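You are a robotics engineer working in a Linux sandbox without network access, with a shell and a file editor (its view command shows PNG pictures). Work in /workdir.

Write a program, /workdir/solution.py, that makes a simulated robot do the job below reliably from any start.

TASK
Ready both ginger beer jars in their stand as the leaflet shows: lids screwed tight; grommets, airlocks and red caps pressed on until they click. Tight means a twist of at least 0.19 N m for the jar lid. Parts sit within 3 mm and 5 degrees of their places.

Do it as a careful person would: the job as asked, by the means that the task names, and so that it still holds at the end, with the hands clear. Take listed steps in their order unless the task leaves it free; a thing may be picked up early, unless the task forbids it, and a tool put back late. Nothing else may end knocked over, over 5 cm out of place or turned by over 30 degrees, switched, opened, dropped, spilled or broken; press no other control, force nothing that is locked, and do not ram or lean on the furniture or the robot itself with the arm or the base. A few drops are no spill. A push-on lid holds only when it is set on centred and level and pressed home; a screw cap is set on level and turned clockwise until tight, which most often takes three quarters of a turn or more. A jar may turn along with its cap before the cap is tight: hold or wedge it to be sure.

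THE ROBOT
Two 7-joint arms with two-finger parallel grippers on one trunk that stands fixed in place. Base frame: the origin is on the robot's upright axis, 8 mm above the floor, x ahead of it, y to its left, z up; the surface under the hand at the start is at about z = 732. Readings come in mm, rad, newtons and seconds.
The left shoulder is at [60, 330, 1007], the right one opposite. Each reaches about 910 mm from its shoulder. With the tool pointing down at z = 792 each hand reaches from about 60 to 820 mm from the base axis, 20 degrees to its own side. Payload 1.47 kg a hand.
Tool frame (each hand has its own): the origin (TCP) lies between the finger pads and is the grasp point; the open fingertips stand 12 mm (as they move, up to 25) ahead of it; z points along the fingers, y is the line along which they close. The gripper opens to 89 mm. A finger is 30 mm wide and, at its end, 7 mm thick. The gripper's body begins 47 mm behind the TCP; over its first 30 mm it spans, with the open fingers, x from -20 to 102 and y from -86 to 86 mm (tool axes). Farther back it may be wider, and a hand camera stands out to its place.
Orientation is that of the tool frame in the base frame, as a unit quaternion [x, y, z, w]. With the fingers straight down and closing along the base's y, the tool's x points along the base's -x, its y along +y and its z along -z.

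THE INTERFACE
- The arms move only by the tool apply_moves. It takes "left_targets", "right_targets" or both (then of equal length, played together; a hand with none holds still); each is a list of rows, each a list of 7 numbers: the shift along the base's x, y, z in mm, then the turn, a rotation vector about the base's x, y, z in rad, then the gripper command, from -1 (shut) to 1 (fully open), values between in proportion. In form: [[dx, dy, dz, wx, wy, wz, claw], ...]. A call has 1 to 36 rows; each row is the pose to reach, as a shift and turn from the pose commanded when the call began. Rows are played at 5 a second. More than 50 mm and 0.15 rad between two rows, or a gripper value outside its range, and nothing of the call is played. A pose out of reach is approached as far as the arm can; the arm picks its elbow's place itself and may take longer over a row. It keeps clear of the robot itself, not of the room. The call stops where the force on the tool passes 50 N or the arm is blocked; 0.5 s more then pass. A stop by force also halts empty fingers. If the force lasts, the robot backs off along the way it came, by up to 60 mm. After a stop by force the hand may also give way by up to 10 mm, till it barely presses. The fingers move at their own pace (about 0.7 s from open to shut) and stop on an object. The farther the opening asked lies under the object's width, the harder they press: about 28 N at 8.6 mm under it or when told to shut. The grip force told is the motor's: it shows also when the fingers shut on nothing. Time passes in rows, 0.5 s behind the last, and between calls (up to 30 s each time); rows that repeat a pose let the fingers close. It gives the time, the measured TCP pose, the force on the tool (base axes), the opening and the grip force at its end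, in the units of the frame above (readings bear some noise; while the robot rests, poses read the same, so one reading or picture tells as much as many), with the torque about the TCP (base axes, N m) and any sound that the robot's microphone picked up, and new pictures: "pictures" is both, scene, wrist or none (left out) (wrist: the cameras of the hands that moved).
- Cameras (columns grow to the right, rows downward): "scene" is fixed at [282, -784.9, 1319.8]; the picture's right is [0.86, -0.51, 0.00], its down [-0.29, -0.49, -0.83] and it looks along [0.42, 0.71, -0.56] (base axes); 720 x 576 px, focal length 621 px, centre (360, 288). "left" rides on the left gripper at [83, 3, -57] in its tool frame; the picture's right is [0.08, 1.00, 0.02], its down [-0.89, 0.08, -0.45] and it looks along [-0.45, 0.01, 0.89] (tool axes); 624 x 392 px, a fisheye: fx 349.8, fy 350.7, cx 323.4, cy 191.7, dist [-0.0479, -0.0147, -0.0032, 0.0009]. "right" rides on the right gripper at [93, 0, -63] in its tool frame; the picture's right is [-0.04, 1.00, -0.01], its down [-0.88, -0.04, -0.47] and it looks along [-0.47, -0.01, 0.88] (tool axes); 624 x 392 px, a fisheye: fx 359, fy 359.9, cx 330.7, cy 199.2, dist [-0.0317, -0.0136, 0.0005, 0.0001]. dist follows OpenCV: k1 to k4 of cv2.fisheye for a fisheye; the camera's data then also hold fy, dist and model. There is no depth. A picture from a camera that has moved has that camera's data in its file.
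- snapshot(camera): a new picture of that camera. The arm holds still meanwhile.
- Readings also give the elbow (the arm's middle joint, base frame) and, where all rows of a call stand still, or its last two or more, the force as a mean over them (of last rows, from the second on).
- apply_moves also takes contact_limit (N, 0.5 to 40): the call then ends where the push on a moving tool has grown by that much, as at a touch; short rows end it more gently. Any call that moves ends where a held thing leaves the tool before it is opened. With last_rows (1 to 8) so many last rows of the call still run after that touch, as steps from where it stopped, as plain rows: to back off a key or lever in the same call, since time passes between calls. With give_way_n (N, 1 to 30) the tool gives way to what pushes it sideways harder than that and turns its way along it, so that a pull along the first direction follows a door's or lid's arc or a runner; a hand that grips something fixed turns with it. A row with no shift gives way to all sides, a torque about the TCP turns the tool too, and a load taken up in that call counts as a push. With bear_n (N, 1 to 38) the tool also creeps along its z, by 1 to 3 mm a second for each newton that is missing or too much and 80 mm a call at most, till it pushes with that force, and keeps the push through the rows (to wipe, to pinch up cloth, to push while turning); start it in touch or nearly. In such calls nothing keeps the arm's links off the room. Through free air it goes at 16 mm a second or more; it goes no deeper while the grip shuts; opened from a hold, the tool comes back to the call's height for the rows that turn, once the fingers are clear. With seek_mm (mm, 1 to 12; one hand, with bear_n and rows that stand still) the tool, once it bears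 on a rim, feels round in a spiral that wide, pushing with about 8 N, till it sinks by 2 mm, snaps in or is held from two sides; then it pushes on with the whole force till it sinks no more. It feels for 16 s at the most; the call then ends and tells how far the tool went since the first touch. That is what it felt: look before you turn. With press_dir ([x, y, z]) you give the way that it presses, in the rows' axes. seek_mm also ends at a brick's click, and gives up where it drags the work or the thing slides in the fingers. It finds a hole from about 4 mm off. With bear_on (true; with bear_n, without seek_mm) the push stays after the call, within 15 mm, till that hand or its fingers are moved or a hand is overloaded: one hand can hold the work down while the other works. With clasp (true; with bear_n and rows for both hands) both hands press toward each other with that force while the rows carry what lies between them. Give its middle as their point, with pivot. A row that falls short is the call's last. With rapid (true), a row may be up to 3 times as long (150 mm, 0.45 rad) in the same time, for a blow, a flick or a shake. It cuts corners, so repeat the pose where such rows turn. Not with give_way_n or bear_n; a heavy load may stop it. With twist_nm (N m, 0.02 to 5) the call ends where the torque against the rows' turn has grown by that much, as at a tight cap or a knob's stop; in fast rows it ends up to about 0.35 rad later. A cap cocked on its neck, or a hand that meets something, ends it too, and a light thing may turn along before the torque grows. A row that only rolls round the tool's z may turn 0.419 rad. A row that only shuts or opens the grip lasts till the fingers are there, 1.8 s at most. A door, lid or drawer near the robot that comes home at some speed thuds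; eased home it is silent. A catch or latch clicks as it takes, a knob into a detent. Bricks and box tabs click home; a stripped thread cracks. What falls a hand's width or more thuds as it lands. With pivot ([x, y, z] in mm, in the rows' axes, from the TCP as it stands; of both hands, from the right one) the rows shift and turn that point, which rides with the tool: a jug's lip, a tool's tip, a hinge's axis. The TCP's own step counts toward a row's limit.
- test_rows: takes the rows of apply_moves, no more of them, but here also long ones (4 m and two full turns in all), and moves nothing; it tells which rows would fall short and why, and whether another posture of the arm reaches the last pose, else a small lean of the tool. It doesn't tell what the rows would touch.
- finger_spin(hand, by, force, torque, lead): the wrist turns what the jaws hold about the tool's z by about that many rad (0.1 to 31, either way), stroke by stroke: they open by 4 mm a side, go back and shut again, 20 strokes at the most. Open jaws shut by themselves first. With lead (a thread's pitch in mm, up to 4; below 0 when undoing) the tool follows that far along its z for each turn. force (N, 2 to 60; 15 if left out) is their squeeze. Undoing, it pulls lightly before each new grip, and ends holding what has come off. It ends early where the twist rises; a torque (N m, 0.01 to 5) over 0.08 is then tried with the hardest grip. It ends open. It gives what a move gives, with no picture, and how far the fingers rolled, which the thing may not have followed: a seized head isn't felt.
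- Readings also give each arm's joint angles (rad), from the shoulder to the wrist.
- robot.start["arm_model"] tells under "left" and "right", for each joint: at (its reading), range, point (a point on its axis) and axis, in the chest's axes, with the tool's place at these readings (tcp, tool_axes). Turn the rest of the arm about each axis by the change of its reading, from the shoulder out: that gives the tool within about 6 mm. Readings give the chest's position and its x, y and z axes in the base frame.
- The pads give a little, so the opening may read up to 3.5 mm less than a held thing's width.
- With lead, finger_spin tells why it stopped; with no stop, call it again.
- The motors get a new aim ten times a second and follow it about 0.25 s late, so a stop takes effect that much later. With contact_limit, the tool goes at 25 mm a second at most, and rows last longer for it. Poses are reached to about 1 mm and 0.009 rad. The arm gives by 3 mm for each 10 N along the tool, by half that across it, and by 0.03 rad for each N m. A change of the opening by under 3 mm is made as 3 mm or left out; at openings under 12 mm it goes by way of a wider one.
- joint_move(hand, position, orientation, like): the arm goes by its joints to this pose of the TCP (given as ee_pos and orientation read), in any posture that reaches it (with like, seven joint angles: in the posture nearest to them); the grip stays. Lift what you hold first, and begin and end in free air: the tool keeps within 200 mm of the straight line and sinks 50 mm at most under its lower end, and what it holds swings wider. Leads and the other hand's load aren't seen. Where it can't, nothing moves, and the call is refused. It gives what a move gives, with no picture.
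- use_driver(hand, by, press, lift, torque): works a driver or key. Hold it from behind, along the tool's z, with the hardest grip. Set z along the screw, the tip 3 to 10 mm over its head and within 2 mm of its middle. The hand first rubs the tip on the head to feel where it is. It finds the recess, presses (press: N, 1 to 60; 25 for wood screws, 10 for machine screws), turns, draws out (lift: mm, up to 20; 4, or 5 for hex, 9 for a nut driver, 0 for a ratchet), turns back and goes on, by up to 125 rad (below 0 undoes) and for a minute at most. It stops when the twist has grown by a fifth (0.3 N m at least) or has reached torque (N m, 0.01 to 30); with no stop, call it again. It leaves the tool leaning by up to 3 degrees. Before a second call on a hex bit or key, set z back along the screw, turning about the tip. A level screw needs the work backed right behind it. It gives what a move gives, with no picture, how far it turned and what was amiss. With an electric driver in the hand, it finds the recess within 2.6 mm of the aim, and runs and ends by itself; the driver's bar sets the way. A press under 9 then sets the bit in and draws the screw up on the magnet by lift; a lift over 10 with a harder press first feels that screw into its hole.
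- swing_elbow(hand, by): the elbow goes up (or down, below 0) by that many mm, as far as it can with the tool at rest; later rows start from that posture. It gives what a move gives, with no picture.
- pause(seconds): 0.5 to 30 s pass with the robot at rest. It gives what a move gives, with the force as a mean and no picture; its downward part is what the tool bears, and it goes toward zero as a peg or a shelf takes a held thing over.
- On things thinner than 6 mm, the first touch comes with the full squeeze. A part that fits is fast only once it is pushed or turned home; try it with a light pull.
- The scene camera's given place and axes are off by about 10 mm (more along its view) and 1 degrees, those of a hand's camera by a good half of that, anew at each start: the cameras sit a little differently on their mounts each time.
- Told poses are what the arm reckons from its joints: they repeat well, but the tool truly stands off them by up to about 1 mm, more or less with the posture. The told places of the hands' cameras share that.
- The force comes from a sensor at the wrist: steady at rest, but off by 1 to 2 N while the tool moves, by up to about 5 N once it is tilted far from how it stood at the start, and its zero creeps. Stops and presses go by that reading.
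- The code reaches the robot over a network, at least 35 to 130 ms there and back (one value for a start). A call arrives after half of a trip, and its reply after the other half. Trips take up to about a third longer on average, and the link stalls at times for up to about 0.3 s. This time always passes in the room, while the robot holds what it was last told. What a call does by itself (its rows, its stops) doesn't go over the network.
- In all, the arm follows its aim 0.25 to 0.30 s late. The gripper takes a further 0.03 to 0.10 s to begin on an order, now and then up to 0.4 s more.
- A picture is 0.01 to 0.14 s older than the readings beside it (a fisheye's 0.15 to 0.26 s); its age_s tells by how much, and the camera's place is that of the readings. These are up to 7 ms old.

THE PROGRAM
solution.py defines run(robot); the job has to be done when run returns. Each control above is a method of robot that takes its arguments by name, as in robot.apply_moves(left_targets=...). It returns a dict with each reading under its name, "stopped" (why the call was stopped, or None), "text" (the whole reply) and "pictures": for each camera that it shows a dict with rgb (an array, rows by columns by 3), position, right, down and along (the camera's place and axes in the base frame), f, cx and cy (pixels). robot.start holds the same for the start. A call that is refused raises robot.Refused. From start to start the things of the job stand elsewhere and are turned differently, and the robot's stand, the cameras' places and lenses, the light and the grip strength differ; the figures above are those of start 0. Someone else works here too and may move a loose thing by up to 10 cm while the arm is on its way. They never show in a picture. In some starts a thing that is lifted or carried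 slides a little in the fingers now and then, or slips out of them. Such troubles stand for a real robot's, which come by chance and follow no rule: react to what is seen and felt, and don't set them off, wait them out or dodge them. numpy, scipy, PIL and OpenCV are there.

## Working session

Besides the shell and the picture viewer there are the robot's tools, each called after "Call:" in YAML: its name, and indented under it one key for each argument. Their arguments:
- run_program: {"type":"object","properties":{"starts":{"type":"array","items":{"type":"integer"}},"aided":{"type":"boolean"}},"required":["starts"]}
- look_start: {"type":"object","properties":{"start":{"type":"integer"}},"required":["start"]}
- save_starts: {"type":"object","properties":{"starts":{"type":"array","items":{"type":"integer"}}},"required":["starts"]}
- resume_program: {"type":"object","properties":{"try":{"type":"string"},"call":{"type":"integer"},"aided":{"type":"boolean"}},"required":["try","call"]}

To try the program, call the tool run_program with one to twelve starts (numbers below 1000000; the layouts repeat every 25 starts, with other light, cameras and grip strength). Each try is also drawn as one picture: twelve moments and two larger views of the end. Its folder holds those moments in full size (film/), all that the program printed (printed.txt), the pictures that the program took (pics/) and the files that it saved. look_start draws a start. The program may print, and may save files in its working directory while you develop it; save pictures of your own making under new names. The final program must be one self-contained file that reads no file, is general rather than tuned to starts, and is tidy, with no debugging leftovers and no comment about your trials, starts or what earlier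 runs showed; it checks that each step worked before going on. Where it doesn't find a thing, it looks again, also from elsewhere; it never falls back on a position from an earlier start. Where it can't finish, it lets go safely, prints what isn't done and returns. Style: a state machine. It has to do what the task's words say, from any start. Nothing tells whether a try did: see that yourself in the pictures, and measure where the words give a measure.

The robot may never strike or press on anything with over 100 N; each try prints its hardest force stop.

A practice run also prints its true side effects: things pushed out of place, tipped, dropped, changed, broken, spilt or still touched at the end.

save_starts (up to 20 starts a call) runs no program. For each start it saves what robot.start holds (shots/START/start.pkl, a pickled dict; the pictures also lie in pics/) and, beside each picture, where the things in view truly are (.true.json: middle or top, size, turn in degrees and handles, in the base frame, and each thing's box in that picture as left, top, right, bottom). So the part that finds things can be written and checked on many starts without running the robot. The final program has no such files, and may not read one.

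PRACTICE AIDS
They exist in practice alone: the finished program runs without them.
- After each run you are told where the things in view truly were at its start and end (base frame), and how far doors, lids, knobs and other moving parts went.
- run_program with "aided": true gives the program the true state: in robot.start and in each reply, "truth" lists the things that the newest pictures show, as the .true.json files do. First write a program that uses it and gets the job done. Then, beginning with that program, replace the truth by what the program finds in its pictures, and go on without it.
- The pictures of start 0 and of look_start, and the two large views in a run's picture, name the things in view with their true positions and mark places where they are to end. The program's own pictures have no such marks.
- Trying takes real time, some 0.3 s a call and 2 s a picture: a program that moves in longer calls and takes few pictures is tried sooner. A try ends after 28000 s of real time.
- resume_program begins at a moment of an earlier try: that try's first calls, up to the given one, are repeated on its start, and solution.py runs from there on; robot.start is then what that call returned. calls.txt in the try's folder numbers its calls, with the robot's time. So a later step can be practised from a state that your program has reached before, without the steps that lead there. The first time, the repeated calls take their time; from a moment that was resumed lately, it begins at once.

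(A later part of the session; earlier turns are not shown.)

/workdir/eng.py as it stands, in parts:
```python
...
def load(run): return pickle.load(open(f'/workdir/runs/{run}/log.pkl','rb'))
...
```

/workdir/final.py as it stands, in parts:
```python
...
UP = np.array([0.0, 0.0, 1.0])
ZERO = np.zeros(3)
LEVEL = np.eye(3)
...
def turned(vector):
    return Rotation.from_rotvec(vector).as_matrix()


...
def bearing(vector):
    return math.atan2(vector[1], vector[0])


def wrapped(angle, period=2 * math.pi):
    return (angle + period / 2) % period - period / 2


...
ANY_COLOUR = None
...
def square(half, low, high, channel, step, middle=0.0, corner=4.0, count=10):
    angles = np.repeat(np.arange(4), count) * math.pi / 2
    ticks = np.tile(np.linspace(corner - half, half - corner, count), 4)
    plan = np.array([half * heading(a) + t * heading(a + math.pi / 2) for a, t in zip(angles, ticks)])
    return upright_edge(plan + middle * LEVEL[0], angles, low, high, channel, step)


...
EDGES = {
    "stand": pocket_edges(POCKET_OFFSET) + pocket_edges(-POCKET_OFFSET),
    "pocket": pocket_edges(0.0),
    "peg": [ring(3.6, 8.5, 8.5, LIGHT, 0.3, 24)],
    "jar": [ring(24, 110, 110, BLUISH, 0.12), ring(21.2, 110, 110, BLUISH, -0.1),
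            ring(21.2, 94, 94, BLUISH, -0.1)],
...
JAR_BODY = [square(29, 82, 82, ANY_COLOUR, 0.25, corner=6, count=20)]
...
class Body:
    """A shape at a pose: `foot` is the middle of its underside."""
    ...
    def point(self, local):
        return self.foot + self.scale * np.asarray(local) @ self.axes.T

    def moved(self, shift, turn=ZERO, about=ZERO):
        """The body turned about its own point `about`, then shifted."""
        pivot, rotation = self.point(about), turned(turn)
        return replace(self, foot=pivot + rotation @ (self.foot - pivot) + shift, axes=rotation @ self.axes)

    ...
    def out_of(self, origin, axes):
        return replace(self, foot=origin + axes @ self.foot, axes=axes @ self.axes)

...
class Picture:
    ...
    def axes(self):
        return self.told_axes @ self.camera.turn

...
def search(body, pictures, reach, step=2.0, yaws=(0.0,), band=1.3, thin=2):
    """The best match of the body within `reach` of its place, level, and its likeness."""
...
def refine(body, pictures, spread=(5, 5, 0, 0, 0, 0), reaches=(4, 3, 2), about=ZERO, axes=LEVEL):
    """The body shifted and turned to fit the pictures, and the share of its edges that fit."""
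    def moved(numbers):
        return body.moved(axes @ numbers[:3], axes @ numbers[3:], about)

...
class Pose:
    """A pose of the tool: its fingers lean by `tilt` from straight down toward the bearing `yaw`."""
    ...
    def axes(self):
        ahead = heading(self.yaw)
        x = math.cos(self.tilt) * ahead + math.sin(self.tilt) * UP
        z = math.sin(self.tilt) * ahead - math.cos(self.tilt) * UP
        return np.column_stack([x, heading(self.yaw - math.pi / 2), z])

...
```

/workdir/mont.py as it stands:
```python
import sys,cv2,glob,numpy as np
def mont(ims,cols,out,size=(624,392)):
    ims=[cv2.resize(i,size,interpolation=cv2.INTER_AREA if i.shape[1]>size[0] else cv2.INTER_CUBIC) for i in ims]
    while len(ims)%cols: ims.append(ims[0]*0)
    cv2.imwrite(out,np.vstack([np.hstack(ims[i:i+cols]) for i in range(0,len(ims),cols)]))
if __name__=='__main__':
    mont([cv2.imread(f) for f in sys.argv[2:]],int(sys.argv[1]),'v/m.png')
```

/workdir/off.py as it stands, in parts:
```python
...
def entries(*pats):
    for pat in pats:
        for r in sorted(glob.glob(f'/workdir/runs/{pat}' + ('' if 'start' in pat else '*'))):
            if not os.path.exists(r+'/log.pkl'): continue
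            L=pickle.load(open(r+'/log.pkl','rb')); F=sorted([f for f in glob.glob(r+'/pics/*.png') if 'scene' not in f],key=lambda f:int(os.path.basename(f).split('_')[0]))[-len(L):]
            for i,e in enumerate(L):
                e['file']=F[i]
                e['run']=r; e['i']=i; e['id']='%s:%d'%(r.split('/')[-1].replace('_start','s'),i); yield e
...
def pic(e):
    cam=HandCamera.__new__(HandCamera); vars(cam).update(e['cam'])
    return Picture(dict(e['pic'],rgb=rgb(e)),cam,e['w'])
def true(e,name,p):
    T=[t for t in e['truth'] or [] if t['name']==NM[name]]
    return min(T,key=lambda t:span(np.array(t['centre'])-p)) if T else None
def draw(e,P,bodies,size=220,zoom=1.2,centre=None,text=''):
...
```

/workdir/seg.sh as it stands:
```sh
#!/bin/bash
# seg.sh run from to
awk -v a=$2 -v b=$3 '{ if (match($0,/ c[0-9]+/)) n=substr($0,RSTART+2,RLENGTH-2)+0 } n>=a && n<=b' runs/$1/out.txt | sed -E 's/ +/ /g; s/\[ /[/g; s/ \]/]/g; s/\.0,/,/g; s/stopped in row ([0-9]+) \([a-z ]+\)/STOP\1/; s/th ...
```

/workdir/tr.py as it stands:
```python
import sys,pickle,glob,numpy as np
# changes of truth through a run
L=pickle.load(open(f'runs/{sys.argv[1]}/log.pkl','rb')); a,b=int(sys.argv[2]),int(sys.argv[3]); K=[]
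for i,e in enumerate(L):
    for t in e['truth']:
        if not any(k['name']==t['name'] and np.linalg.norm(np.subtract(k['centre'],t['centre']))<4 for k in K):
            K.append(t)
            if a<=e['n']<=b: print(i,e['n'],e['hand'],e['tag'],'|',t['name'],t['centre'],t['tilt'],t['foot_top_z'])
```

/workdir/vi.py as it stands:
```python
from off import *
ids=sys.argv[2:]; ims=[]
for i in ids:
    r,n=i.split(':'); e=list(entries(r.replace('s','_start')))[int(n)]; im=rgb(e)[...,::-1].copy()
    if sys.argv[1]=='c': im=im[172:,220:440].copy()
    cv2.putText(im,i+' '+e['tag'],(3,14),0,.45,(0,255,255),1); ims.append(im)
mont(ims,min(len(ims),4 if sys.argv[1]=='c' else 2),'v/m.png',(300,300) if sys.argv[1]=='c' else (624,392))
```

```bash
cd /workdir && for r in runs/014* runs/013*; do python - $r <<'E'
import sys,re
L=open(sys.argv[1]+'/out.txt').read().split('\n'); out=sys.argv[1][5:]
for h in 'lr':
    J=[(int(m[1]),*map(float,m[3].split()),float(m[2].split()[2])) for l in L if (m:=re.match(r'   c(\d+) %s \d+ \[([^]]*)\].* j \[([^]]*)\]'%h,l))]
    P=[j[2] for j in J if abs(j[-1]-1022)<1.5]
    out+=' | %s park j3 %s max %.1f'%(h,' '.join('%.1f'%p for p in P[:7]),max((j[2] for j in J[1:]),key=abs))
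print(out)
E
done; python - <<'E'
import pickle
s=pickle.load(open('/workdir/shots/0/start.pkl','rb'))
for h in ('left','right'):
    m=s['arm_model'][h]; print({k:v for k,v in m.items() if k!='joints'})
    for j in m.get('joints',[]): print(j)
E
```

```text
014_start12 | l park j3 -0.2 -0.3 max -0.3 | r park j3 -0.4 -0.4 -0.4 max -0.8
014_start14 | l park j3 0.0 -0.1 -0.1 -0.1 -0.1 -0.2 max 0.4 | r park j3 -0.4 -0.4 -0.5 -0.5 -0.6 -0.7 max -2.3
014_start16 | l park j3 -0.4 -0.4 -0.4 -2.6 -2.6 -2.6 max -2.6 | r park j3 -0.0 -0.1 -0.1 -0.2 -0.2 -0.2 max 0.4
014_start17 | l park j3 0.2 0.1 0.1 0.0 -0.0 -0.1 max 0.7 | r park j3 -0.4 -0.4 -0.4 -0.6 -0.7 -0.7 max -2.2
014_start19 | l park j3 -0.1 -0.1 -0.1 0.0 -0.0 -0.1 max 0.3 | r park j3 -0.4 -0.5 -0.5 -0.7 max -2.2
014_start20 | l park j3 0.1 0.0 -0.1 -0.2 -0.3 -0.3 max 0.7 | r park j3 -0.3 -0.4 -0.3 -0.4 -2.6 -0.7 max -2.6
014_start21 | l park j3 -0.2 -0.2 -0.2 -0.2 max -0.6 | r park j3 -0.2 -0.3 -0.1 -0.1 max -0.3
014_start22 | l park j3 0.2 0.2 max 0.6 | r park j3 0.1 0.2 0.2 max 0.4
014_start24 | l park j3 -0.2 -0.3 -0.3 -0.3 -0.4 -0.4 max -0.6 | r park j3 -0.4 -0.4 -0.4 -0.1 -0.2 max -0.6
014_start29 | l park j3 -0.2 -0.3 -0.3 -0.1 -0.1 max -0.4 | r park j3 0.1 -0.0 -0.0 -0.2 -0.2 -0.2 max 0.5
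014_start34 | l park j3 -0.2 -0.2 -0.2 -0.3 -0.3 -0.4 max -0.6 | r park j3 -0.2 -0.3 -0.1 -0.4 -0.4 -0.5 max -0.5
014_start6 | l park j3 -0.2 -0.3 -0.3 -0.3 -0.4 -0.4 max -0.6 | r park j3 -0.2 -0.2 -0.3 -0.4 -0.3 -0.3 max -0.6
013_start1 | l park j3 0.2 0.1 -0.0 -0.1 -0.1 max 0.7 | r park j3 -0.3 -0.3 -0.4 -0.6 -0.7 -0.7 max -2.3
013_start10 | l park j3 0.0 0.0 -0.0 -0.0 -0.0 -0.0 max 0.3 | r park j3 -0.2 -0.3 -0.3 -0.3 -0.3 -0.4 max -0.4
013_start2 | l park j3 -0.1 -0.1 -0.1 -0.1 -0.2 -0.2 max 0.2 | r park j3 -0.2 -0.3 -0.3 -0.3 -0.3 -0.4 max -0.5
013_start4 | l park j3 -0.2 -0.3 -0.3 max -0.5 | r park j3 0.1 -0.0 -0.0 max 0.5
013_start7 | l park j3 0.0 -0.0 -0.1 -0.1 -0.2 -0.2 max 0.4 | r park j3 -0.4 -0.4 -0.5 -0.5 -0.5 -0.5 max -1.0
013_start9 | l park j3 -0.4 -0.4 -0.4 max -0.8 | r park j3 0.0 -0.0 -0.0 max 0.5
{'at': [0.87581, -0.32097, -0.22148, 2.07205, -0.07051, 1.38335, -2.46318], 'range': [[-3.05433, 3.05433], [-2.02458, 2.05949], [-3.05433, 3.05433], [-0.05236, 3.15905], [-3.05433, 3.05433], [-1.65806, 3.10669], [-3.05433, 3.05433]], 'point': [[60.0, 330.0, 0.0], [60.0, 330.0, 0.0], [0.8, 401.0, 278.0], [40.8, 371.0, 294.2], [317.4, 155.1, 306.4], [317.4, 155.1, 306.4], [376.6, 107.4, 209.4]], 'axis': [[0.0, 0.0, -1.0], [0.7681, 0.6403, 0.0], [0.202, -0.2423, -0.9489], [0.6158, 0.7849, -0.0693], [-0.765, 0.6166, 0.1861], [0.6276, 0.7786, 0.0], [-0.0002, 0.0002, 1.0]], 'slides': [False, False, False, False, False, False, False], 'tcp': [376.6, 107.3, 59.6], 'tool_axes': [[-1.0, 0.0001, -0.0002], [0.0001, 1.0, -0.0002], [0.0002, -0.0002, -1.0]]}
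{'at': [1.35455, -0.81856, -1.05994, 2.08567, -0.69098, 1.54479, -2.64941], 'range': [[-3.05433, 3.05433], [-2.02458, 2.05949], [-3.05433, 3.05433], [-0.05236, 3.15905], [-3.05433, 3.05433], [-1.65806, 3.10669], [-3.05433, 3.05433]], 'point': [[60.0, -330.0, 0.0], [60.0, -330.0, 0.0], [14.1, -538.9, 200.2], [62.6, -531.6, 219.0], [389.1, -412.7, 269.8], [389.1, -412.7, 269.8], [456.1, -376.8, 172.9]], 'axis': [[0.0, 0.0, 1.0], [-0.9767, 0.2145, 0.0], [-0.1566, -0.7131, 0.6833], [-0.3497, 0.6871, 0.6369], [0.8811, 0.4723, -0.0258], [-0.4724, 0.8814, -0.0002], [0.0003, -0.0001, -1.0]], 'slides': [False, False, False, False, False, False, False], 'tcp': [456.1, -376.8, 23.1], 'tool_axes': [[-1.0, 0.0002, -0.0003], [0.0002, 1.0, -0.0001], [0.0003, -0.0001, -1.0]]}
```

```bash
cd /workdir && cat > fk.py <<'E'
from off import *
S=pickle.load(open('/workdir/shots/0/start.pkl','rb'))
def fk(h,q):
    m=S['arm_model'][h]; p=np.array(m['tcp']); R=np.array(m['tool_axes']).T
    for i in range(6,-1,-1):
        T=turned(np.array(m['axis'][i])*(q[i]-m['at'][i])); c=np.array(m['point'][i]); p=c+T@(p-c); R=T@R
    return p+S['chest position'],R
def ik(h,pose,q0,w3=100):
    def f(q):
        p,R=fk(h,q); return np.r_[p-pose.point,300*Rotation.from_matrix(R@pose.axes.T).as_rotvec(),w3*q[2]]
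    r=least_squares(f,q0); return r.x,r.cost
if __name__=='__main__':
    for h,s in (('left',1),('right',-1)):
        print(ik(h,Pose(np.array([390,330*s,1022.]),0,.2),[0,-.5,0,2.2,0,1.2,0])[0].round(2).tolist())
E
python fk.py; ./seg.sh 014_start20 28 44 | cut -c1-130; ./seg.sh 014_start20 95 113 | grep -v '^ c' | cut -c1-130
```

```text
[0.0, -0.68, 0.0, 2.53, -0.0, 1.1, 0.0]
[0.0, -0.68, 0.0, 2.53, -0.0, 1.1, 0.0]
 c28 r 6 [389.6 -330.6 1021.7] F [-0.1 -0.1 -0.3] w 74.8 0.1 
STATE right choose c28 t70
STATE right jar find c28 t70
 c29 r 11 [667.8 -360.6 902.3] F [-0.4 -0.1 0.] w 87.6 0.0 
 pic 12 c30 [726, -363, 799.0] y-126 t0 [747, 851.0]
 search jar 1.00 [725.7 -363.6 747.5] yaw 53.8 lean 0.0 err [-0.3 -0.6] -0.2
 search jar 1.00 [725.7 -363.6 747.5] yaw 53.8 lean 0.0 err [-0.3 -0.6] -0.2
 refine jar 0.89 [725.7 -363.8 747.5] yaw 53.8 lean 0.0 err [-0.3 -0.8] -0.2
 search ? 0.68 [725.7 -363.8 747.5] yaw 53.8 lean 0.0
 refine jar 0.76 [725.8 -363.8 747.5] yaw 53.3 lean 0.0 err [-0.2 -0.8] -0.7
STATE right jar grasp c30 t73
 c31 r 5 [722.6 -363.1 902.3] F [0.1 -0.1 -0.2] w 57.5 0.0 
 c32 r 3 [722.7 -363.3 900.4] F [0. -0.3 -0.1] w 57.5 0.1 
 pic 13 c33 [726, -363, 799.0] y-126 t0 [747, 851.0]
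 search jar 0.81 [725.8 -363.8 747.5] yaw 53.3 lean 0.0 err [-0.2 -0.8] -0.7
 search jar 0.85 [725.8 -363.8 747.5] yaw 53.3 lean 0.0 err [-0.2 -0.8] -0.7
 refine jar 0.88 [726.1 -363.4 747.5] yaw 53.3 lean 0.0 err [0.1 -0.4] -0.7
 search ? 0.74 [726.1 -363.4 747.5] yaw 54.8 lean 0.0
 refine jar 0.76 [726. -363.5 747.5] yaw 55.0 lean 0.0 err [0. -0.5] 1.0
 search jar 0.91 [725.8 -363.8 747.5] yaw 53.3 lean 0.0 err [-0.2 -0.8] -0.7
 search jar 0.92 [725.8 -363.8 747.5] yaw 53.3 lean 0.0 err [-0.2 -0.8] -0.7
 refine jar 0.82 [725.9 -363.6 747.5] yaw 53.3 lean 0.0 err [-0.1 -0.6] -0.7
 search ? 0.70 [725.9 -363.6 747.5] yaw 53.3 lean 0.0
 refine jar 0.70 [725.9 -363.6 747.5] yaw 53.9 lean 0.0 err [-0.1 -0.6] -0.1
 c34 r 12 [722.6 -363.9 863.1] F [0.1 -0.1 0.1] w 57.5 0.2 
 c35 r 2 [722.8 -363.2 863.6] F [0.7 -0.1 0.1] w 44.9 27.5 
STATE right jar lift c35 t82
 pic 14 c36 [726, -363, 799.0] y-126 t0 [747, 851.0]
 search jar 0.96 [726.9 -364.1 747.5] yaw 53.9 lean 0.0 err [0.9 -1.1] -0.1
 refine jar 0.89 [726. -363.6 747.5] yaw 53.9 lean 0.0 err [-0. -0.6] -0.1
 c37 r 5 [723.2 -364.7 946.2] F [0. -0.2 -3.7] w 44.9 28.2 
STATE right jar carry c37 t84
 c38 r 11 [628.6 -198.2 947.2] F [-0.4 -0.3 -3.6] w 44.4 27.3 
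 pic 15 c39 [631, -197, 882.0] y-117 t1 [829, 934.0]
 search jar 0.93 [632. -196.5 830.8] yaw 65.8 lean 0.5 err [1. 0.5] 2.8
 refine jar 0.88 [631.1 -196.9 830.8] yaw 65.8 lean 0.5 err [0.1 0.1] 2.8
HELD right jar err [0.2 -0.9 1.1] tt 1
 search pocket 0.94 [682.4 -188.4 751.] yaw 66.0 lean 0.0
 refine pocket 0.75 [681.7 -188.9 751.] yaw 65.7 lean 0.0
STATE right jar set c39 t86
 c40 r 10 [678.6 -189.4 895.9] F [0. -0.3 -3.5] w 44.4 27.2 
 c41 r 24 [678.9 -189.4 888.7] F [0.1 -0.1 -2.] w 44.4 27.4 STOP9: touch
 c42 r 3 [678.8 -189.6 891.4] F [-0.2 -0.4 -3.8] w 44.4 26.4 
 c43 r 21 [679.9 -189.8 888.6] F [0.1 -0.3 -2.] w 44.4 27.2 STOP5: touch
 c44 r 3 [676.8 -189. 890.9] F [-0.2 -0.3 -3.7] w 44.4 27.0 
 pic 17 c96 [727, -363, 799.0] y-131 t0 [747, 851.0]
 search jar 0.53 [725.9 -363.6 747.5] yaw 53.9 lean 0.0 err [-1.1 -0.6] 4.9
 search jar 1.00 [727.9 -363.6 747.5] yaw 53.9 lean 0.0 err [0.9 -0.6] 4.9
 refine jar 0.82 [727.9 -363.5 747.5] yaw 53.9 lean 0.0 err [0.9 -0.5] 4.9
 search ? 0.70 [727.9 -363.5 747.5] yaw 137.9 lean 0.0
 refine jar 0.72 [727.9 -363.5 747.5] yaw 138.5 lean 0.0 err [0.9 -0.5] -0.5
STATE right jar grasp c96 t181
 pic 18 c99 [727, -363, 799.0] y-131 t0 [747, 851.0]
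 search jar 0.85 [727.9 -363.5 747.5] yaw 138.5 lean 0.0 err [0.9 -0.5] -0.5
 search jar 0.87 [727.9 -363.5 747.5] yaw 138.5 lean 0.0 err [0.9 -0.5] -0.5
 refine jar 0.93 [727.8 -363.2 747.5] yaw 138.5 lean 0.0 err [0.8 -0.2] -0.5
 search ? 0.74 [727.8 -363.2 747.5] yaw -133.0 lean 0.0
 refine jar 0.75 [727.8 -363.2 747.5] yaw -131.6 lean 0.0 err [0.8 -0.2] -0.6
 search jar 0.92 [727.9 -363.5 747.5] yaw 138.5 lean 0.0 err [0.9 -0.5] -0.5
 search jar 0.94 [727.9 -363.5 747.5] yaw 138.5 lean 0.0 err [0.9 -0.5] -0.5
 refine jar 0.84 [727.8 -363.3 747.5] yaw 138.5 lean 0.0 err [0.8 -0.3] -0.5
 search ? 0.72 [727.8 -363.3 747.5] yaw 138.5 lean 0.0
 refine jar 0.73 [727.8 -363.3 747.5] yaw 138.4 lean 0.0 err [0.8 -0.3] -0.6
STATE right jar lift c101 t189
 pic 19 c102 [727, -363, 799.0] y-131 t0 [747, 851.0]
 search jar 0.93 [728.8 -363.8 747.5] yaw 138.4 lean 0.0 err [1.8 -0.8] -0.6
 refine jar 0.88 [727.9 -363.3 747.5] yaw 138.4 lean 0.0 err [0.9 -0.3] -0.6
STATE right jar carry c103 t191
 pic 20 c105 [632, -201, 882.0] y-114 t0 [830, 934.0]
 search jar 0.90 [632. -200.3 831.] yaw 155.5 lean 0.6 err [0. 0.7] -0.5
 refine jar 0.96 [632. -200.8 831.] yaw 155.5 lean 0.6 err [0. 0.2] -0.5
HELD right jar err [0.4 -0.6 1.2] tt 0
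 search pocket 0.91 [682.4 -188.8 751.] yaw 66.8 lean 0.0
 refine pocket 0.74 [681.4 -189.1 751.] yaw 65.9 lean 0.0
STATE right jar set c105 t194
SETZ jar -0.1
STATE right jar check c109 t205
 pic 21 c112 [681, -189, 803.0] y-114 t0 [750, 855.0]
 search jar 0.88 [680.4 -189.1 751.] yaw 0.0 lean 0.0 err [-0.6 -0.1] 24.0
 refine jar 0.83 [681.2 -188.8 751.] yaw -0.0 lean 0.0 err [0.2 0.2] 24.0
STATE right jar tick_off c112 t208
STATE right jar choose c112 t208
STATE left jar find c113 t211
```

```bash
cd /workdir && cat > g4.py <<'E'
from off import *
ims=[]
for e in entries('014'):
    if e['i']==0:
        P=pic(e); t=true(e,'stand',P.eye); ims.append(draw(e,P,[],size=220,zoom=1.2,centre=np.array(t['centre'],float)))
mont(ims,4,'v/m.png',(264,264))
E
python g4.py
```

```text
(no output)
```

View /workdir/v/m.png

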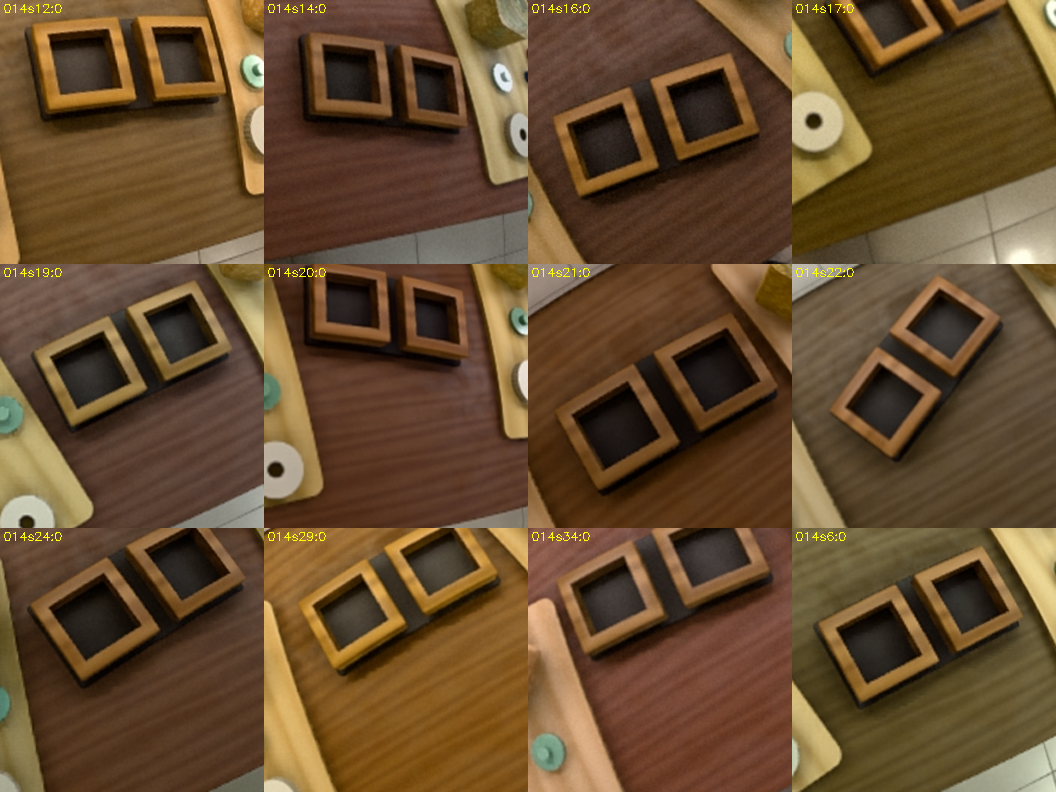

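```bash
cd /workdir && ./seg.sh 014_start21 231 237 | grep -vE 'search|refine' | cut -c1-150; echo; ./seg.sh 014_start21 571 592 | grep -vE 'search' | cut -c1-130; echo; ./seg.sh 014_start6 229 233 | grep -v '^ c' | cut -c1-140; grep -h SETZ runs/014*/out.txt | sort -k2,2 -k3,3n | awk '{if($2!=p)printf "\n%s ",$2; p=$2; printf "%s ",$3}'
```

```text
 pic 28 c231 [758, -97, 807.0] y-127 t0 [752, 862.0]
 c232 r 12 [755.9 -97.8 873.2] F [0.5 0.3 0.8] w 60.9 0.0 
 c233 r 2 [756.1 -97.9 873.3] F [0.6 -0.1 0.7] w 46.8 28.2 
STATE right jar lift c233 t411
 pic 29 c234 [758, -97, 807.0] y-128 t0 [752, 862.0]
 c235 r 5 [755.8 -97.9 940.3] F [0.5 0.3 0.7] w 19.1 2.8 STOP5: the held thing left the tool
STATE right jar look_round c235 t413
 c236 r 6 [708.4 -112.6 1039.1] F [0.8 0.3 1.] w 88.0 0.0 
 pic 30 c237 [755, -97, 807.0] y-128 t0 [752, 862.0]

 c571 l 15 [698.4 121.5 908.9] F [-0.5 -0.1 0.6] w 22.5 16.4 | STOP7: touch
STATE left grommet put_back c571 t959
 c572 l 20 [563.4 314. 916.4] F [-0.6 0.2 0.] w 18.1 0.0 heard: thud | | STOP13: the held thing left the tool
STATE left grommet look_round c572 t962
 c573 l 9 [508.3 319. 948.] F [-0.7 -0.2 0.] w 88.0 0.1 
 pic 73 c574 [551, 271, 759.0] y-34 t180 [752, 767.0]
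 c575 l 4 [500.3 312.9 914.1] F [-0.7 -0.1 0.2] w 88.0 0.2 
 pic 74 c576 [551, 271, 759.0] y-34 t180 [752, 767.0]
 c577 l 4 [493.2 251.3 914.2] F [-0.8 0. 0.1] w 88.0 0.2 
 pic 75 c578 [551, 271, 759.0] y-34 t180 [752, 767.0]
 refine grommet 0.96 [551. 270.8 741.4] yaw 0.0 lean 0.0 err [-0. -0.2] 
STATE left grommet find c578 t968
 c579 l 3 [496.5 280.9 914.5] F [-0.5 -0.2 0.] w 88.0 0.2 
 pic 76 c580 [551, 271, 759.0] y-34 t180 [752, 767.0]
 refine grommet 1.00 [550.9 271.4 741.4] yaw 0.0 lean 0.0 err [-0.1 0.4] 
STATE left grommet grasp c580 t969
 c581 l 5 [547.8 271.7 914.3] F [-0.6 0. 0.] w 35.9 0.1 
 c582 l 8 [547.7 272.1 806.1] F [-0.8 0. 0.1] w 35.9 0.0 
 pic 77 c583 [551, 271, 759.0] y-34 t180 [752, 767.0]
 refine grommet 0.50 [549.4 270.8 741.4] yaw 0.0 lean 0.0 err [-1.6 -0.2] 
 c584 l 10 [545.8 270.9 778.] F [-0.8 0.1 0.8] w 35.9 0.1 | STOP10: touch
STATE left grommet find c584 t980
 c585 l 4 [545.9 271.3 914.5] F [-0.7 -0.1 0.] w 35.9 0.1 
 c586 l 5 [494.6 281. 914.] F [-0.8 -0.3 0.] w 87.6 0.1 
 pic 78 c587 [551, 271, 759.0] y-34 t180 [752, 767.0]
 refine grommet 1.00 [550.8 270.8 741.4] yaw 0.0 lean 0.0 err [-0.2 -0.2] 
STATE left grommet grasp c587 t983
 c588 l 9 [548.9 272.9 914.2] F [-0.7 -0.1 0.2] w 35.7 0.1 
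 c589 l 8 [548.5 273.3 805.4] F [-0.7 -0.1 0.4] w 35.7 0.0 
 pic 79 c590 [551, 271, 759.0] y-34 t180 [752, 767.0]
 refine grommet 0.47 [549.7 271.2 741.4] yaw 0.0 lean 0.0 err [-1.3 0.2] 
 c591 l 10 [547.9 274.7 778.1] F [-0.6 0. 0.5] w 35.7 0.1 | STOP10: touch
STATE left grommet find c591 t994
 c592 l 4 [547. 274.4 913.6] F [-0.8 0. 0.] w 35.7 0.0 

STATE left lid lift c229 t378
 pic 45 c230 [615, 172, 750.0] y13 t0 [742, 758.0]
 search lid 0.99 [615.3 170.7 742.2] yaw 0.0 lean 0.0 err [0.3 -1.3] 
 refine lid 0.89 [615.1 171.7 742.2] yaw 0.0 lean 0.0 err [0.1 -0.3] 
STATE left lid carry c231 t380
 pic 46 c233 [622, 59, 875.0] y3 t0 [867, 883.0]
 search lid 0.50 [626.3 56. 867.5] yaw -9.8 lean 0.1 err [4.3 -3.] 
 refine lid 0.20 [626.8 55.5 867.5] yaw -9.8 lean 0.1 err [4.8 -3.5] 
 refine lid 0.20 [627.2 55.2 869.] yaw -9.8 lean 0.2 err [5.2 -3.8] 
 search lid 0.51 [626.4 55.5 869.] yaw -9.8 lean 0.2 err [4.4 -3.5] 
 refine lid 0.18 [627.3 55.3 869.] yaw -9.8 lean 0.2 err [5.3 -3.7] 
HELD left lid err [0.3 -1. 0.3] SLIDE [5.9 0. -0.3] lean 0.2 new err [5.4 -3.5 1.7] tt 0
 search jar 1.00 [666.2 36. 745.7] yaw 0.0 lean 0.0 err [-0.8 0.] -4.0
 refine jar 0.95 [667.4 35.6 745.7] yaw -0.0 lean 0.0 err [0.4 -0.4] -4.0
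STATE left lid set c233 t382

airlock -1.6 -1.6 -0.5 -0.4 -0.4 -0.3 -0.2 -0.1 -0.1 -0.1 -0.1 -0.1 0.0 0.1 0.3 0.3 0.4 0.4 0.5 0.5 0.6 
cap -0.7 -0.6 -0.6 -0.5 -0.2 -0.1 0.0 0.0 0.1 0.1 0.3 0.4 0.4 0.4 0.6 0.6 0.8 1.7 3.2 
float -1.1 -1.0 -0.8 -0.7 -0.6 -0.6 -0.5 -0.5 -0.5 -0.5 -0.3 -0.2 -0.2 -0.2 -0.2 -0.1 0.2 0.2 0.6 
grommet -112.0 -0.8 -0.6 -0.4 -0.3 -0.2 -0.1 -0.0 0.0 0.1 0.2 0.2 0.2 0.2 0.2 0.2 0.4 0.4 0.6 0.7 
jar -3.3 -2.7 -2.5 -2.0 -1.5 -1.2 -1.0 -0.9 -0.3 -0.1 0.0 0.1 0.1 0.1 0.2 0.3 0.3 0.4 0.4 0.4 0.5 0.5 0.5 0.6 0.6 0.8 1.1 1.1 
lid -101.7 -0.7 -0.5 -0.5 -0.5 -0.3 -0.2 0.1 0.1 0.2 0.2 0.3 0.6 0.6 0.7 0.8 0.9 1.2 1.2 1.3 1.6 
weight -1.1 -0.9 -0.8 -0.5 -0.3 -0.2 -0.1 -0.1 0.0 0.0 0.1 0.1 0.2 0.3 0.4 0.5 0.8 1.0 1.3 1.5 
```

```bash
cd /workdir && python vi.py f 014s6:46 014s21:77 && python tr.py 014_start16 440 460; python - <<'E'
import sys; sys.path.insert(0,'/workdir')
from off import *
for e in entries('014_start21'):
    if e['i'] in (74,75):
        P=pic(e); print([round(search(Body(EDGES['grommet'],np.array([551,271,z]),LEVEL,1),[P],6,1)[1],2) for z in (741.4,751.4)])
E
```

```text
71 442 right float check | airlock float [655.0, 42.0, 907.0] 0 [893.0, 922.0]
75 455 right cap look_round | dust cap [769.0, -189.0, 759.0] 0 [753.0, 765.0]
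[1.0, 1.0]
[1.0, 1.0]
```

View /workdir/v/m.png

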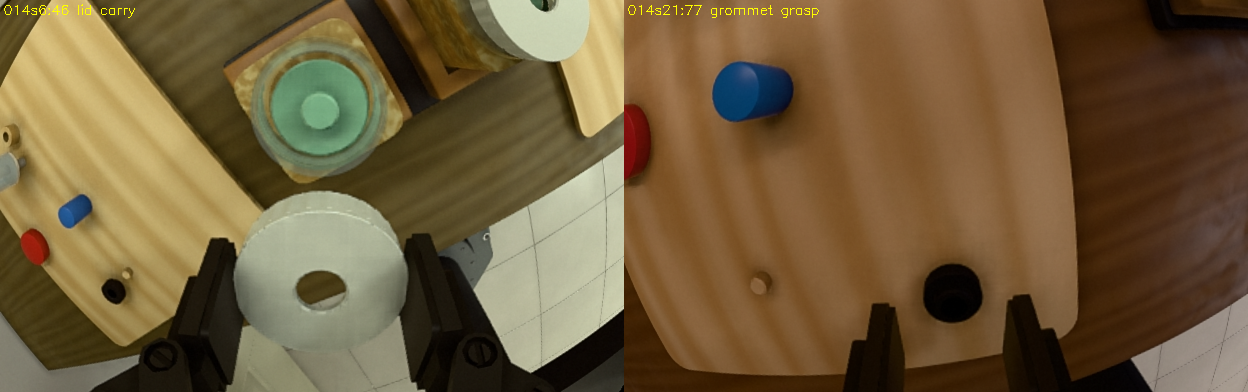

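```bash
cd /workdir && cat > a7.py <<'E'
from off import *
E=list(entries(*sys.argv[1:])); ref=None; Y=[]
def yawfit(P,held):
    b=held.out_of(P.tcp,P.tool); b0=b
    b,_=refine(replace(b,edges=EDGES['jar']),[P])
    b,s=search(replace(b,edges=JAR_BODY),[P],0,yaws=np.radians(np.arange(-15,15.1,1)),band=0.6,thin=1)
    b,sh=refine(replace(b,edges=EDGES['jar']+JAR_BODY),[P],(1,1,0,0,0,.05),(3,2,2))
    return b,math.degrees(wrapped(b.yaw-b0.yaw)),s
for i,e in enumerate(E[:-1]):
    if e['state'] in('lift','grasp') and E[i+1]['state']=='carry': ref=e
    if e['state']=='carry' and e['w']>5:
        n=e['part']; P0,P1=pic(ref),pic(e); t0,t1=true(ref,n,P0.tcp),true(e,n,P1.tcp)
        d=(np.array(t1['centre'])-P1.tcp)@P1.tool-(np.array(t0['centre'])-P0.tcp)@P0.tool
        if np.linalg.norm(d)>1.9 or t1['tilt']>1: print(e['id'],n,d,t0['tilt'],t1['tilt'],ref['w'],e['w'])
        if n=='jar' and E[i-1] is ref:
            held=Body(EDGES[n],*e['held'],e['scale']); a,da,s0=yawfit(P0,held); b,db,s1=yawfit(P1,held)
            blind=math.degrees(wrapped(held.out_of(P1.tcp,P1.tool).yaw-math.radians(t1['yaw']),math.pi/2))
            Y.append([blind,blind+db,blind+db-da,s1*10])
Y=np.array(Y); print('blind',Y[:,0]); print('abs  ',Y[:,1]); print('rel  ',Y[:,2]); print(Y.std(0),Y[:,3].min())
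E
python a7.py 013 014
```

```text
013s1:54 grommet [ 0.2 -0.4 -0.5] 2 2 19.6 18.8
013s9:30 grommet [ 0.4 -0.5 -0.5] 2 3 18.8 18.8
014s12:28 jar [-1.6  0.8  1.1] 0 1 47.5 47.2
014s19:65 airlock [ 0.3  0.9 -0.8] 2 2 29.6 29.6
014s20:26 jar [-3.2 -0.2  0.8] 0 2 45.3 45.3
014s34:15 jar [-1.4  0.8  1.4] 0 1 46.8 46.8
014s34:16 jar [-0.9  0.2  2. ] 0 1 46.8 46.5
014s34:25 jar [ 0.1 -0.1  2.9] 0 0 46.8 46.8
014s34:26 jar [1.1 0.3 3. ] 0 1 46.8 46.8
014s34:91 cap [-1.5  0.1  1.9] 0 3 37.2 36.9
blind [ 0.8 -2.1  0.3  0.1  0.1 -0.7 -0.6 -0.2 -0.1  0.   0.1  0.2  0.4 -0.6  0.3  0.3 -0.2  1.1 -0.3  2.8 -0.5 -0.1 -1.2 -4.2 -4.7  0.1 -0.6 -0.7 -0.6 -0.3 -0.5  0.8 -4.6 -0.2  3.6  0.4 -0.  -0.2]
abs   [-0.1 -0.6 -0.8  1.1 -0.8  0.6  0.1  0.4  0.4  0.5 -1.1 -0.1  0.1 -0.6  0.9 -0.2  0.3  0.2  1.4 -0.6 -0.4 -0.  -0.2 -1.8  4.7 -1.4 -1.3  0.6 -0.5 -2.  -0.9  0.8 -0.1 -0.6  5.1  0.5  0.2 -0.1]
rel   [ 0.5  0.1  0.3 -0.1 -0.2  2.1 -0.2 -0.6  0.5  1.2  0.7  0.9  0.3 -0.2  0.2 -0.6  0.3  1.9 -0.   0.8 -1.4 -0.5 -0.4 -1.3  4.5 -1.5 -0.6 -0.9 -1.6 -0.3 -0.1  2.2  1.3  0.5  4.5 -0.3  0.8 -0.7]
[1.5 1.4 1.3 0.6] 6.663814726329985
```

```bash
cd /workdir && cat > a8.py <<'E'
from off import *
E=list(entries('012','013','014')); R=[]; ims=[]
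for i,e in enumerate(E[:-1]):
    if e['part']=='jar' and e['state'] in('lift','grasp') and E[i+1]['state']=='carry':
        v=[]
        for x in (e,E[i+1]):
            P=pic(x); t=true(x,'jar',P.tcp); v.append((math.degrees(bearing(P.tool[:,1]))-t['yaw'])%90)
        R.append((v[0],v[1]-v[0],e['w']/e['scale'],x['w']/x['scale']))
        if abs(wrapped(v[1]-v[0],90))>2:
            b=Body(EDGES['jar']+JAR_BODY,*x['held'],x['scale']).out_of(P.tcp,P.tool); b=b.moved(ZERO,wrapped(math.radians(t['yaw'])-b.yaw)*UP)
            ims.append(draw(x,P,[b],size=260,zoom=1.5))
print(' '.join('%.0f%+.1f(%.1f)'%(r[0],r[1],r[3]) for r in sorted(R))); mont(ims[:6],3,'v/m.png',(390,390))
E
python a8.py
```

```text
3+86.1(46.5) 4+0.6(47.8) 7-0.2(47.5) 7+0.2(47.2) 10-4.5(47.6) 12-0.5(47.7) 22-0.5(47.7) 23-0.6(47.8) 23-0.4(47.0) 24+0.4(47.8) 25+0.3(47.9) 27-0.1(46.7) 29-0.6(47.9) 32+0.1(47.5) 33+2.9(46.7) 36-0.4(47.5) 37-0.7(47.8) 38+0.2(46.7) 39-0.2(46.9) 41-2.1(46.9) 43+0.0(47.3) 44+0.0(47.4) 44-5.3(46.5) 45+0.2(47.4) 45+0.3(47.6) 45-0.4(47.8) 46-0.6(47.6) 49+0.1(47.5) 49+0.2(47.1) 52+0.5(47.8) 53-0.4(47.9) 53+3.1(47.7) 58-0.4(47.9) 60+0.4(47.4) 63+0.0(47.6) 66-0.3(47.6) 69+0.3(47.9) 70+0.4(47.5) 74-0.5(48.0) 80-0.1(47.9) 82+0.3(47.4) 87+0.7(47.1)
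```

View /workdir/v/m.png

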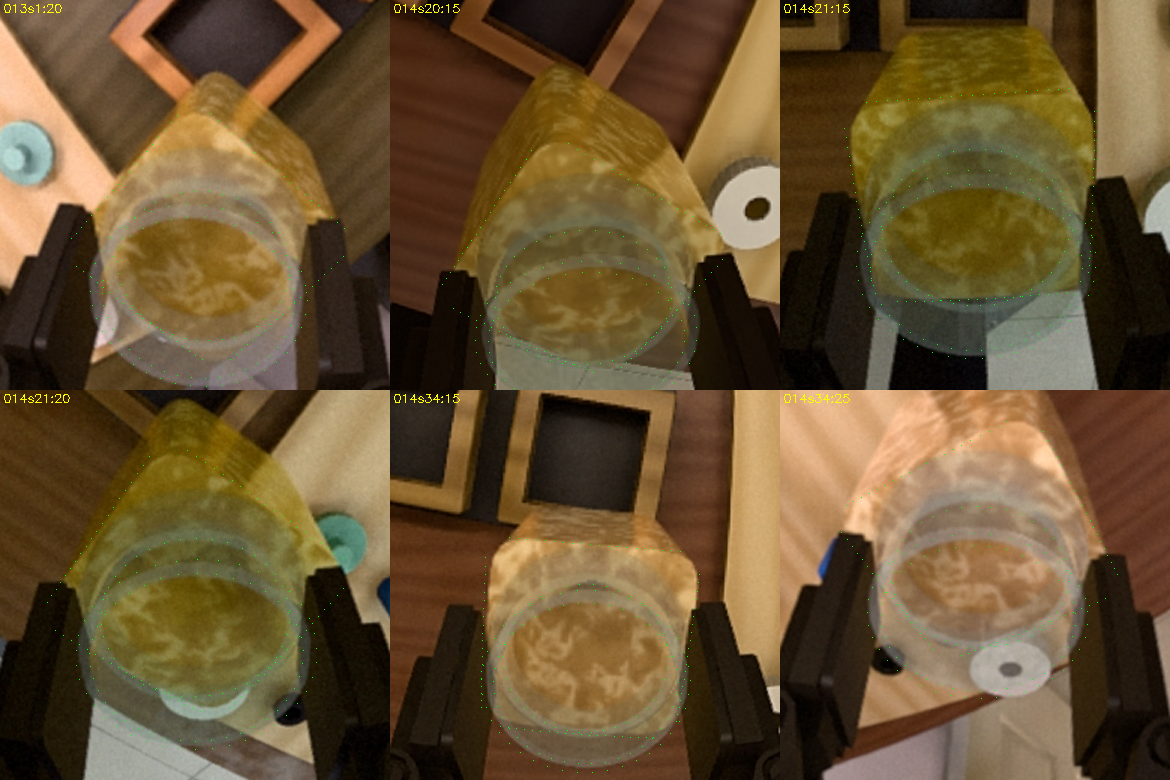

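```bash
cd /workdir && cat > a9.py <<'E'
from off import *
E=list(entries('012','013','014')); C=[]
for i,e in enumerate(E[:-1]):
    if e['part']=='jar' and e['state'] in('lift','grasp') and E[i+1]['state']=='carry':
        x=E[i+1]; P=pic(x); C.append((x,P,true(x,'jar',P.tcp)))
def trial(sq,name,band=0.8,show=False):
    Y=[]; ims=[]
    for x,P,t in C:
        b0=Body(EDGES['jar'],*x['held'],x['scale']).out_of(P.tcp,P.tool); plane=turned((bearing(P.tool[:,1])+math.pi/2)*UP)
        b,_=refine(b0,[P])
        b,s=search(replace(b,edges=sq),[P],0,yaws=np.radians(np.arange(-9,9.1,1)),band=band,thin=1)
        b,sh=refine(replace(b,edges=EDGES['jar']+sq),[P],(1,1,1,0,0.02,.05),(3,2,2),110*UP,plane)
        f=lambda b:math.degrees(wrapped(b.yaw-math.radians(t['yaw']),math.pi/2))
        Y.append([f(b0),f(b),*((b0.point(55*UP)-t['centre'])@plane),*((b.point(55*UP)-t['centre'])@plane)])
        if abs(f(b))>1.5: ims.append(draw(x,P,[b],size=260,zoom=1.5,text='%.1f'%f(b)))
    Y=np.array(Y); print(name,np.sort(abs(Y[:,1]))[-6:],'mean',Y.mean(0),'std',Y.std(0).round(2).tolist())
    if show: mont(ims[:6],3,'v/m.png',(390,390))
for half in (28.5,29,29.5):
  for low in (0,3):
    trial([square(half,low,82,ANY_COLOUR,.25,corner=6,count=20)],f'sil {half} {low}')
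    trial(JAR_BODY+[square(half,low,82,ANY_COLOUR,.25,corner=6,count=20)],f'both {half} {low}')
E
python a9.py
```

```text
sil 28.5 0 [1.3 1.8 1.8 2.  2.1 2.4] mean [-0.3 -0.2  0.4 -0.   0.2  0.4 -0.  -0.2] std [1.47, 0.84, 0.59, 0.77, 0.68, 0.65, 0.58, 0.66]
both 28.5 0 [0.7 0.8 1.  1.  1.1 1.5] mean [-0.3 -0.1  0.4 -0.   0.2  0.3 -0.  -0.3] std [1.47, 0.5, 0.59, 0.77, 0.68, 0.56, 0.58, 0.65]
sil 28.5 3 [1.6 1.6 1.7 2.1 2.2 2.3] mean [-0.3 -0.2  0.4 -0.   0.2  0.5 -0.  -0.1] std [1.47, 0.93, 0.59, 0.77, 0.68, 0.57, 0.58, 0.64]
both 28.5 3 [0.8 0.9 1.  1.  1.4 1.7] mean [-0.3 -0.1  0.4 -0.   0.2  0.5 -0.  -0.3] std [1.47, 0.55, 0.59, 0.77, 0.68, 0.56, 0.58, 0.66]
sil 29 0 [1.5 1.6 1.7 1.8 2.8 5.6] mean [-0.3  0.1  0.4 -0.   0.2  0.2 -0.  -0.5] std [1.47, 1.22, 0.59, 0.77, 0.68, 0.66, 0.57, 0.65]
both 29 0 [0.6 0.6 0.7 1.  1.7 1.7] mean [-0.3 -0.1  0.4 -0.   0.2  0.2 -0.  -0.5] std [1.47, 0.52, 0.59, 0.77, 0.68, 0.66, 0.57, 0.67]
sil 29 3 [1.4 1.4 2.1 2.4 2.6 2.7] mean [-0.3 -0.1  0.4 -0.   0.2  0.4 -0.  -0.4] std [1.47, 1.0, 0.59, 0.77, 0.68, 0.63, 0.58, 0.64]
both 29 3 [0.9 0.9 0.9 1.  1.7 2. ] mean [-0.3 -0.1  0.4 -0.   0.2  0.3 -0.  -0.4] std [1.47, 0.58, 0.59, 0.77, 0.68, 0.61, 0.58, 0.66]
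sil 29.5 0 [3.2 3.3 3.7 3.9 5.1 6.8] mean [-0.3 -0.1  0.4 -0.   0.2 -0.   0.  -0.7] std [1.47, 2.23, 0.59, 0.77, 0.68, 0.7, 0.58, 0.58]
both 29.5 0 [1.2 1.3 1.3 1.9 3.  3.7] mean [-0.3  0.   0.4 -0.   0.2 -0.   0.  -0.7] std [1.47, 1.02, 0.59, 0.77, 0.68, 0.73, 0.57, 0.68]
sil 29.5 3 [2.8 2.8 3.2 3.8 5.1 6.9] mean [-0.3  0.2  0.4 -0.   0.2  0.1 -0.  -0.6] std [1.47, 2.11, 0.59, 0.77, 0.68, 0.66, 0.58, 0.64]
both 29.5 3 [1.2 1.4 1.4 2.1 2.5 2.7] mean [-0.3  0.   0.4 -0.   0.2  0.1 -0.  -0.6] std [1.47, 0.87, 0.59, 0.77, 0.68, 0.63, 0.57, 0.66]
```

```bash
cd /workdir && ./seg.sh 014_start19 386 426 | grep -vE 'search|STATE' | cut -c1-120
```

```text
 pic 58 c386 [735, 303, 788.0] y-168 t0 [756, 820.0]
 refine airlock 0.99 [735.7 302.9 755.3] yaw -0.0 lean 0.0 err [0.7 -0.1] 
 c387 l 13 [732.5 302.8 827.5] F [0.8 0. 0.5] w 42.8 0.1 
 c388 l 2 [732.5 302.7 827.6] F [0.7 0. 0.7] w 29.2 28.0 
 pic 59 c389 [735, 303, 788.0] y-168 t1 [756, 821.0]
 refine airlock 0.84 [736. 302.6 755.4] yaw -0.0 lean 0.0 err [1. -0.4] 
 c390 l 7 [732.3 302.6 961.6] F [0.7 0.2 0.3] w 29.2 28.1 
 c391 l 13 [635.7 75.6 962.8] F [1. 0.3 0.6] w 29.2 28.1 
 pic 60 c392 [639, 75, 924.0] y171 t1 [891, 956.0]
 refine airlock 0.61 [639.1 74.5 890.7] yaw -21.6 lean 0.2 err [0.1 -0.5] 
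HELD left airlock err [-0.4 -0.8 -0.9] tt 1
 refine lid 1.00 [684.7 55.1 851.4] yaw -0.0 lean 0.0 err [-0.3 0.1] 
 c393 l 7 [681.9 56.3 956.1] F [-4.1 3. 3.9] w 29.2 27.6 
 c394 l 17 [683. 57.1 946.9] F [0.9 1.7 1.2] w 29.2 28.1 STOP10: touch
 c395 l 3 [681.4 57.3 949.2] F [-0.3 3.6 -0.2] w 29.2 27.8 
 c396 l 15 [681.9 55.9 946.2] F [0.8 1. 0.5] w 29.2 27.4 STOP8: touch
 c397 l 3 [679.9 56.1 948.8] F [0.9 0.9 -0.2] w 29.2 27.6 
 c398 l 14 [680.6 55.9 945.8] F [0.9 0.4 0.2] w 29.2 27.9 STOP8: touch
 c399 l 3 [682.2 57. 948.3] F [0.6 0.1 0.5] w 29.2 27.8 
 c400 l 14 [682.7 56.7 946.2] F [0.8 -0.3 1.6] w 29.2 28.1 STOP7: touch
 c401 l 3 [680. 56. 948.4] F [0.8 0.1 0.3] w 29.2 28.3 
 c402 l 14 [680.4 55.7 935.5] F [1.5 -0.2 1.9] w 29.2 27.5 STOP14: touch
SETZ airlock -0.1
 c403 l 1 [680.5 56. 935.5] F [1.4 0.5 1.1] w 29.2 28.1 
 c404 l 2 [679.9 55.9 935.1] F [1. 0.4 0.6] w 40.5 0.1 
 c405 l 5 [679.8 56.3 971.7] F [0.7 0. 0.6] w 40.5 0.1 
 c406 l 5 [652.4 68.8 986.5] F [0.8 0.1 0.8] w 88.4 0.1 
 pic 61 c407 [684, 55, 896.0] y172 t0 [864, 928.0]
 refine airlock 0.76 [684.2 55.3 861.9] yaw 0.0 lean 0.0 err [0.2 0.3] 
 c408 l 8 [693.9 53.2 964.5] F [-0.8 2.2 3.9] w 23.1 0.8 
 c409 l 10 [694.6 53.6 960.3] F [1.6 2.1 0.6] w 22.8 0.0 STOP7: touch
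 c410 l 1 [694.5 53.4 959.2] F [3. 2.9 1.9] w 22.8 0.1 
 c411 l 1 [695.2 52.9 958.1] F [1.3 2.9 3.2] w 22.8 0.1 
 c412 l 1 [694.8 53.8 956.7] F [1.8 2.1 4.4] w 22.8 0.0 
 c413 l 1 [694.9 54. 955.1] F [1.7 2.3 5.1] w 22.8 0.1 
 c414 l 1 [695. 53.7 954.6] F [2.2 2.3 7.5] w 22.8 0.3 
 c415 l 1 [695. 54. 954.4] F [1.8 2.2 9.4] w 23.1 0.3 
 c416 l 1 [695.2 53.5 954.1] F [1.8 2.8 11.3] w 23.1 0.2 
 c417 l 5 [693.4 50.8 968.7] F [1.8 3.5 -0.9] w 22.8 0.1 
 c418 l 1 [693.1 49.8 971.] F [-0.8 2.8 -1.4] w 22.8 0.1 
 c419 l 5 [631.5 73.2 972.4] F [0.7 -0.1 0.4] w 88.4 0.0 
 pic 62 c420 [685, 56, 896.0] y171 t0 [864, 928.0]
 refine airlock 0.82 [684.9 55.2 861.9] yaw -0.0 lean 0.0 err [-0.1 -0.8] 
 c421 l 5 [681.1 54.5 977.1] F [0.8 0.2 0.4] w 42.8 0.1 
 c422 l 3 [681.1 54.5 977.1] F [0.9 0.1 0.6] w 42.8 0.1 
 pic 63 c423 [685, 56, 896.0] y171 t0 [864, 928.0]
 refine airlock 0.80 [684.4 55.5 861.9] yaw -0.0 lean 0.0 err [-0.6 -0.5] 
 c424 l 13 [680.8 54.8 933.9] F [0.8 -0.1 0.6] w 42.8 0.1 
 c425 l 2 [680.8 54.8 934.1] F [0.8 -0.1 0.5] w 29.6 28.1 
 pic 64 c426 [684, 55, 896.0] y172 t2 [864, 929.0]
 refine airlock 0.51 [682.8 54.2 861.9] yaw 0.0 lean 0.0 err [-1.2 -0.8] 
```

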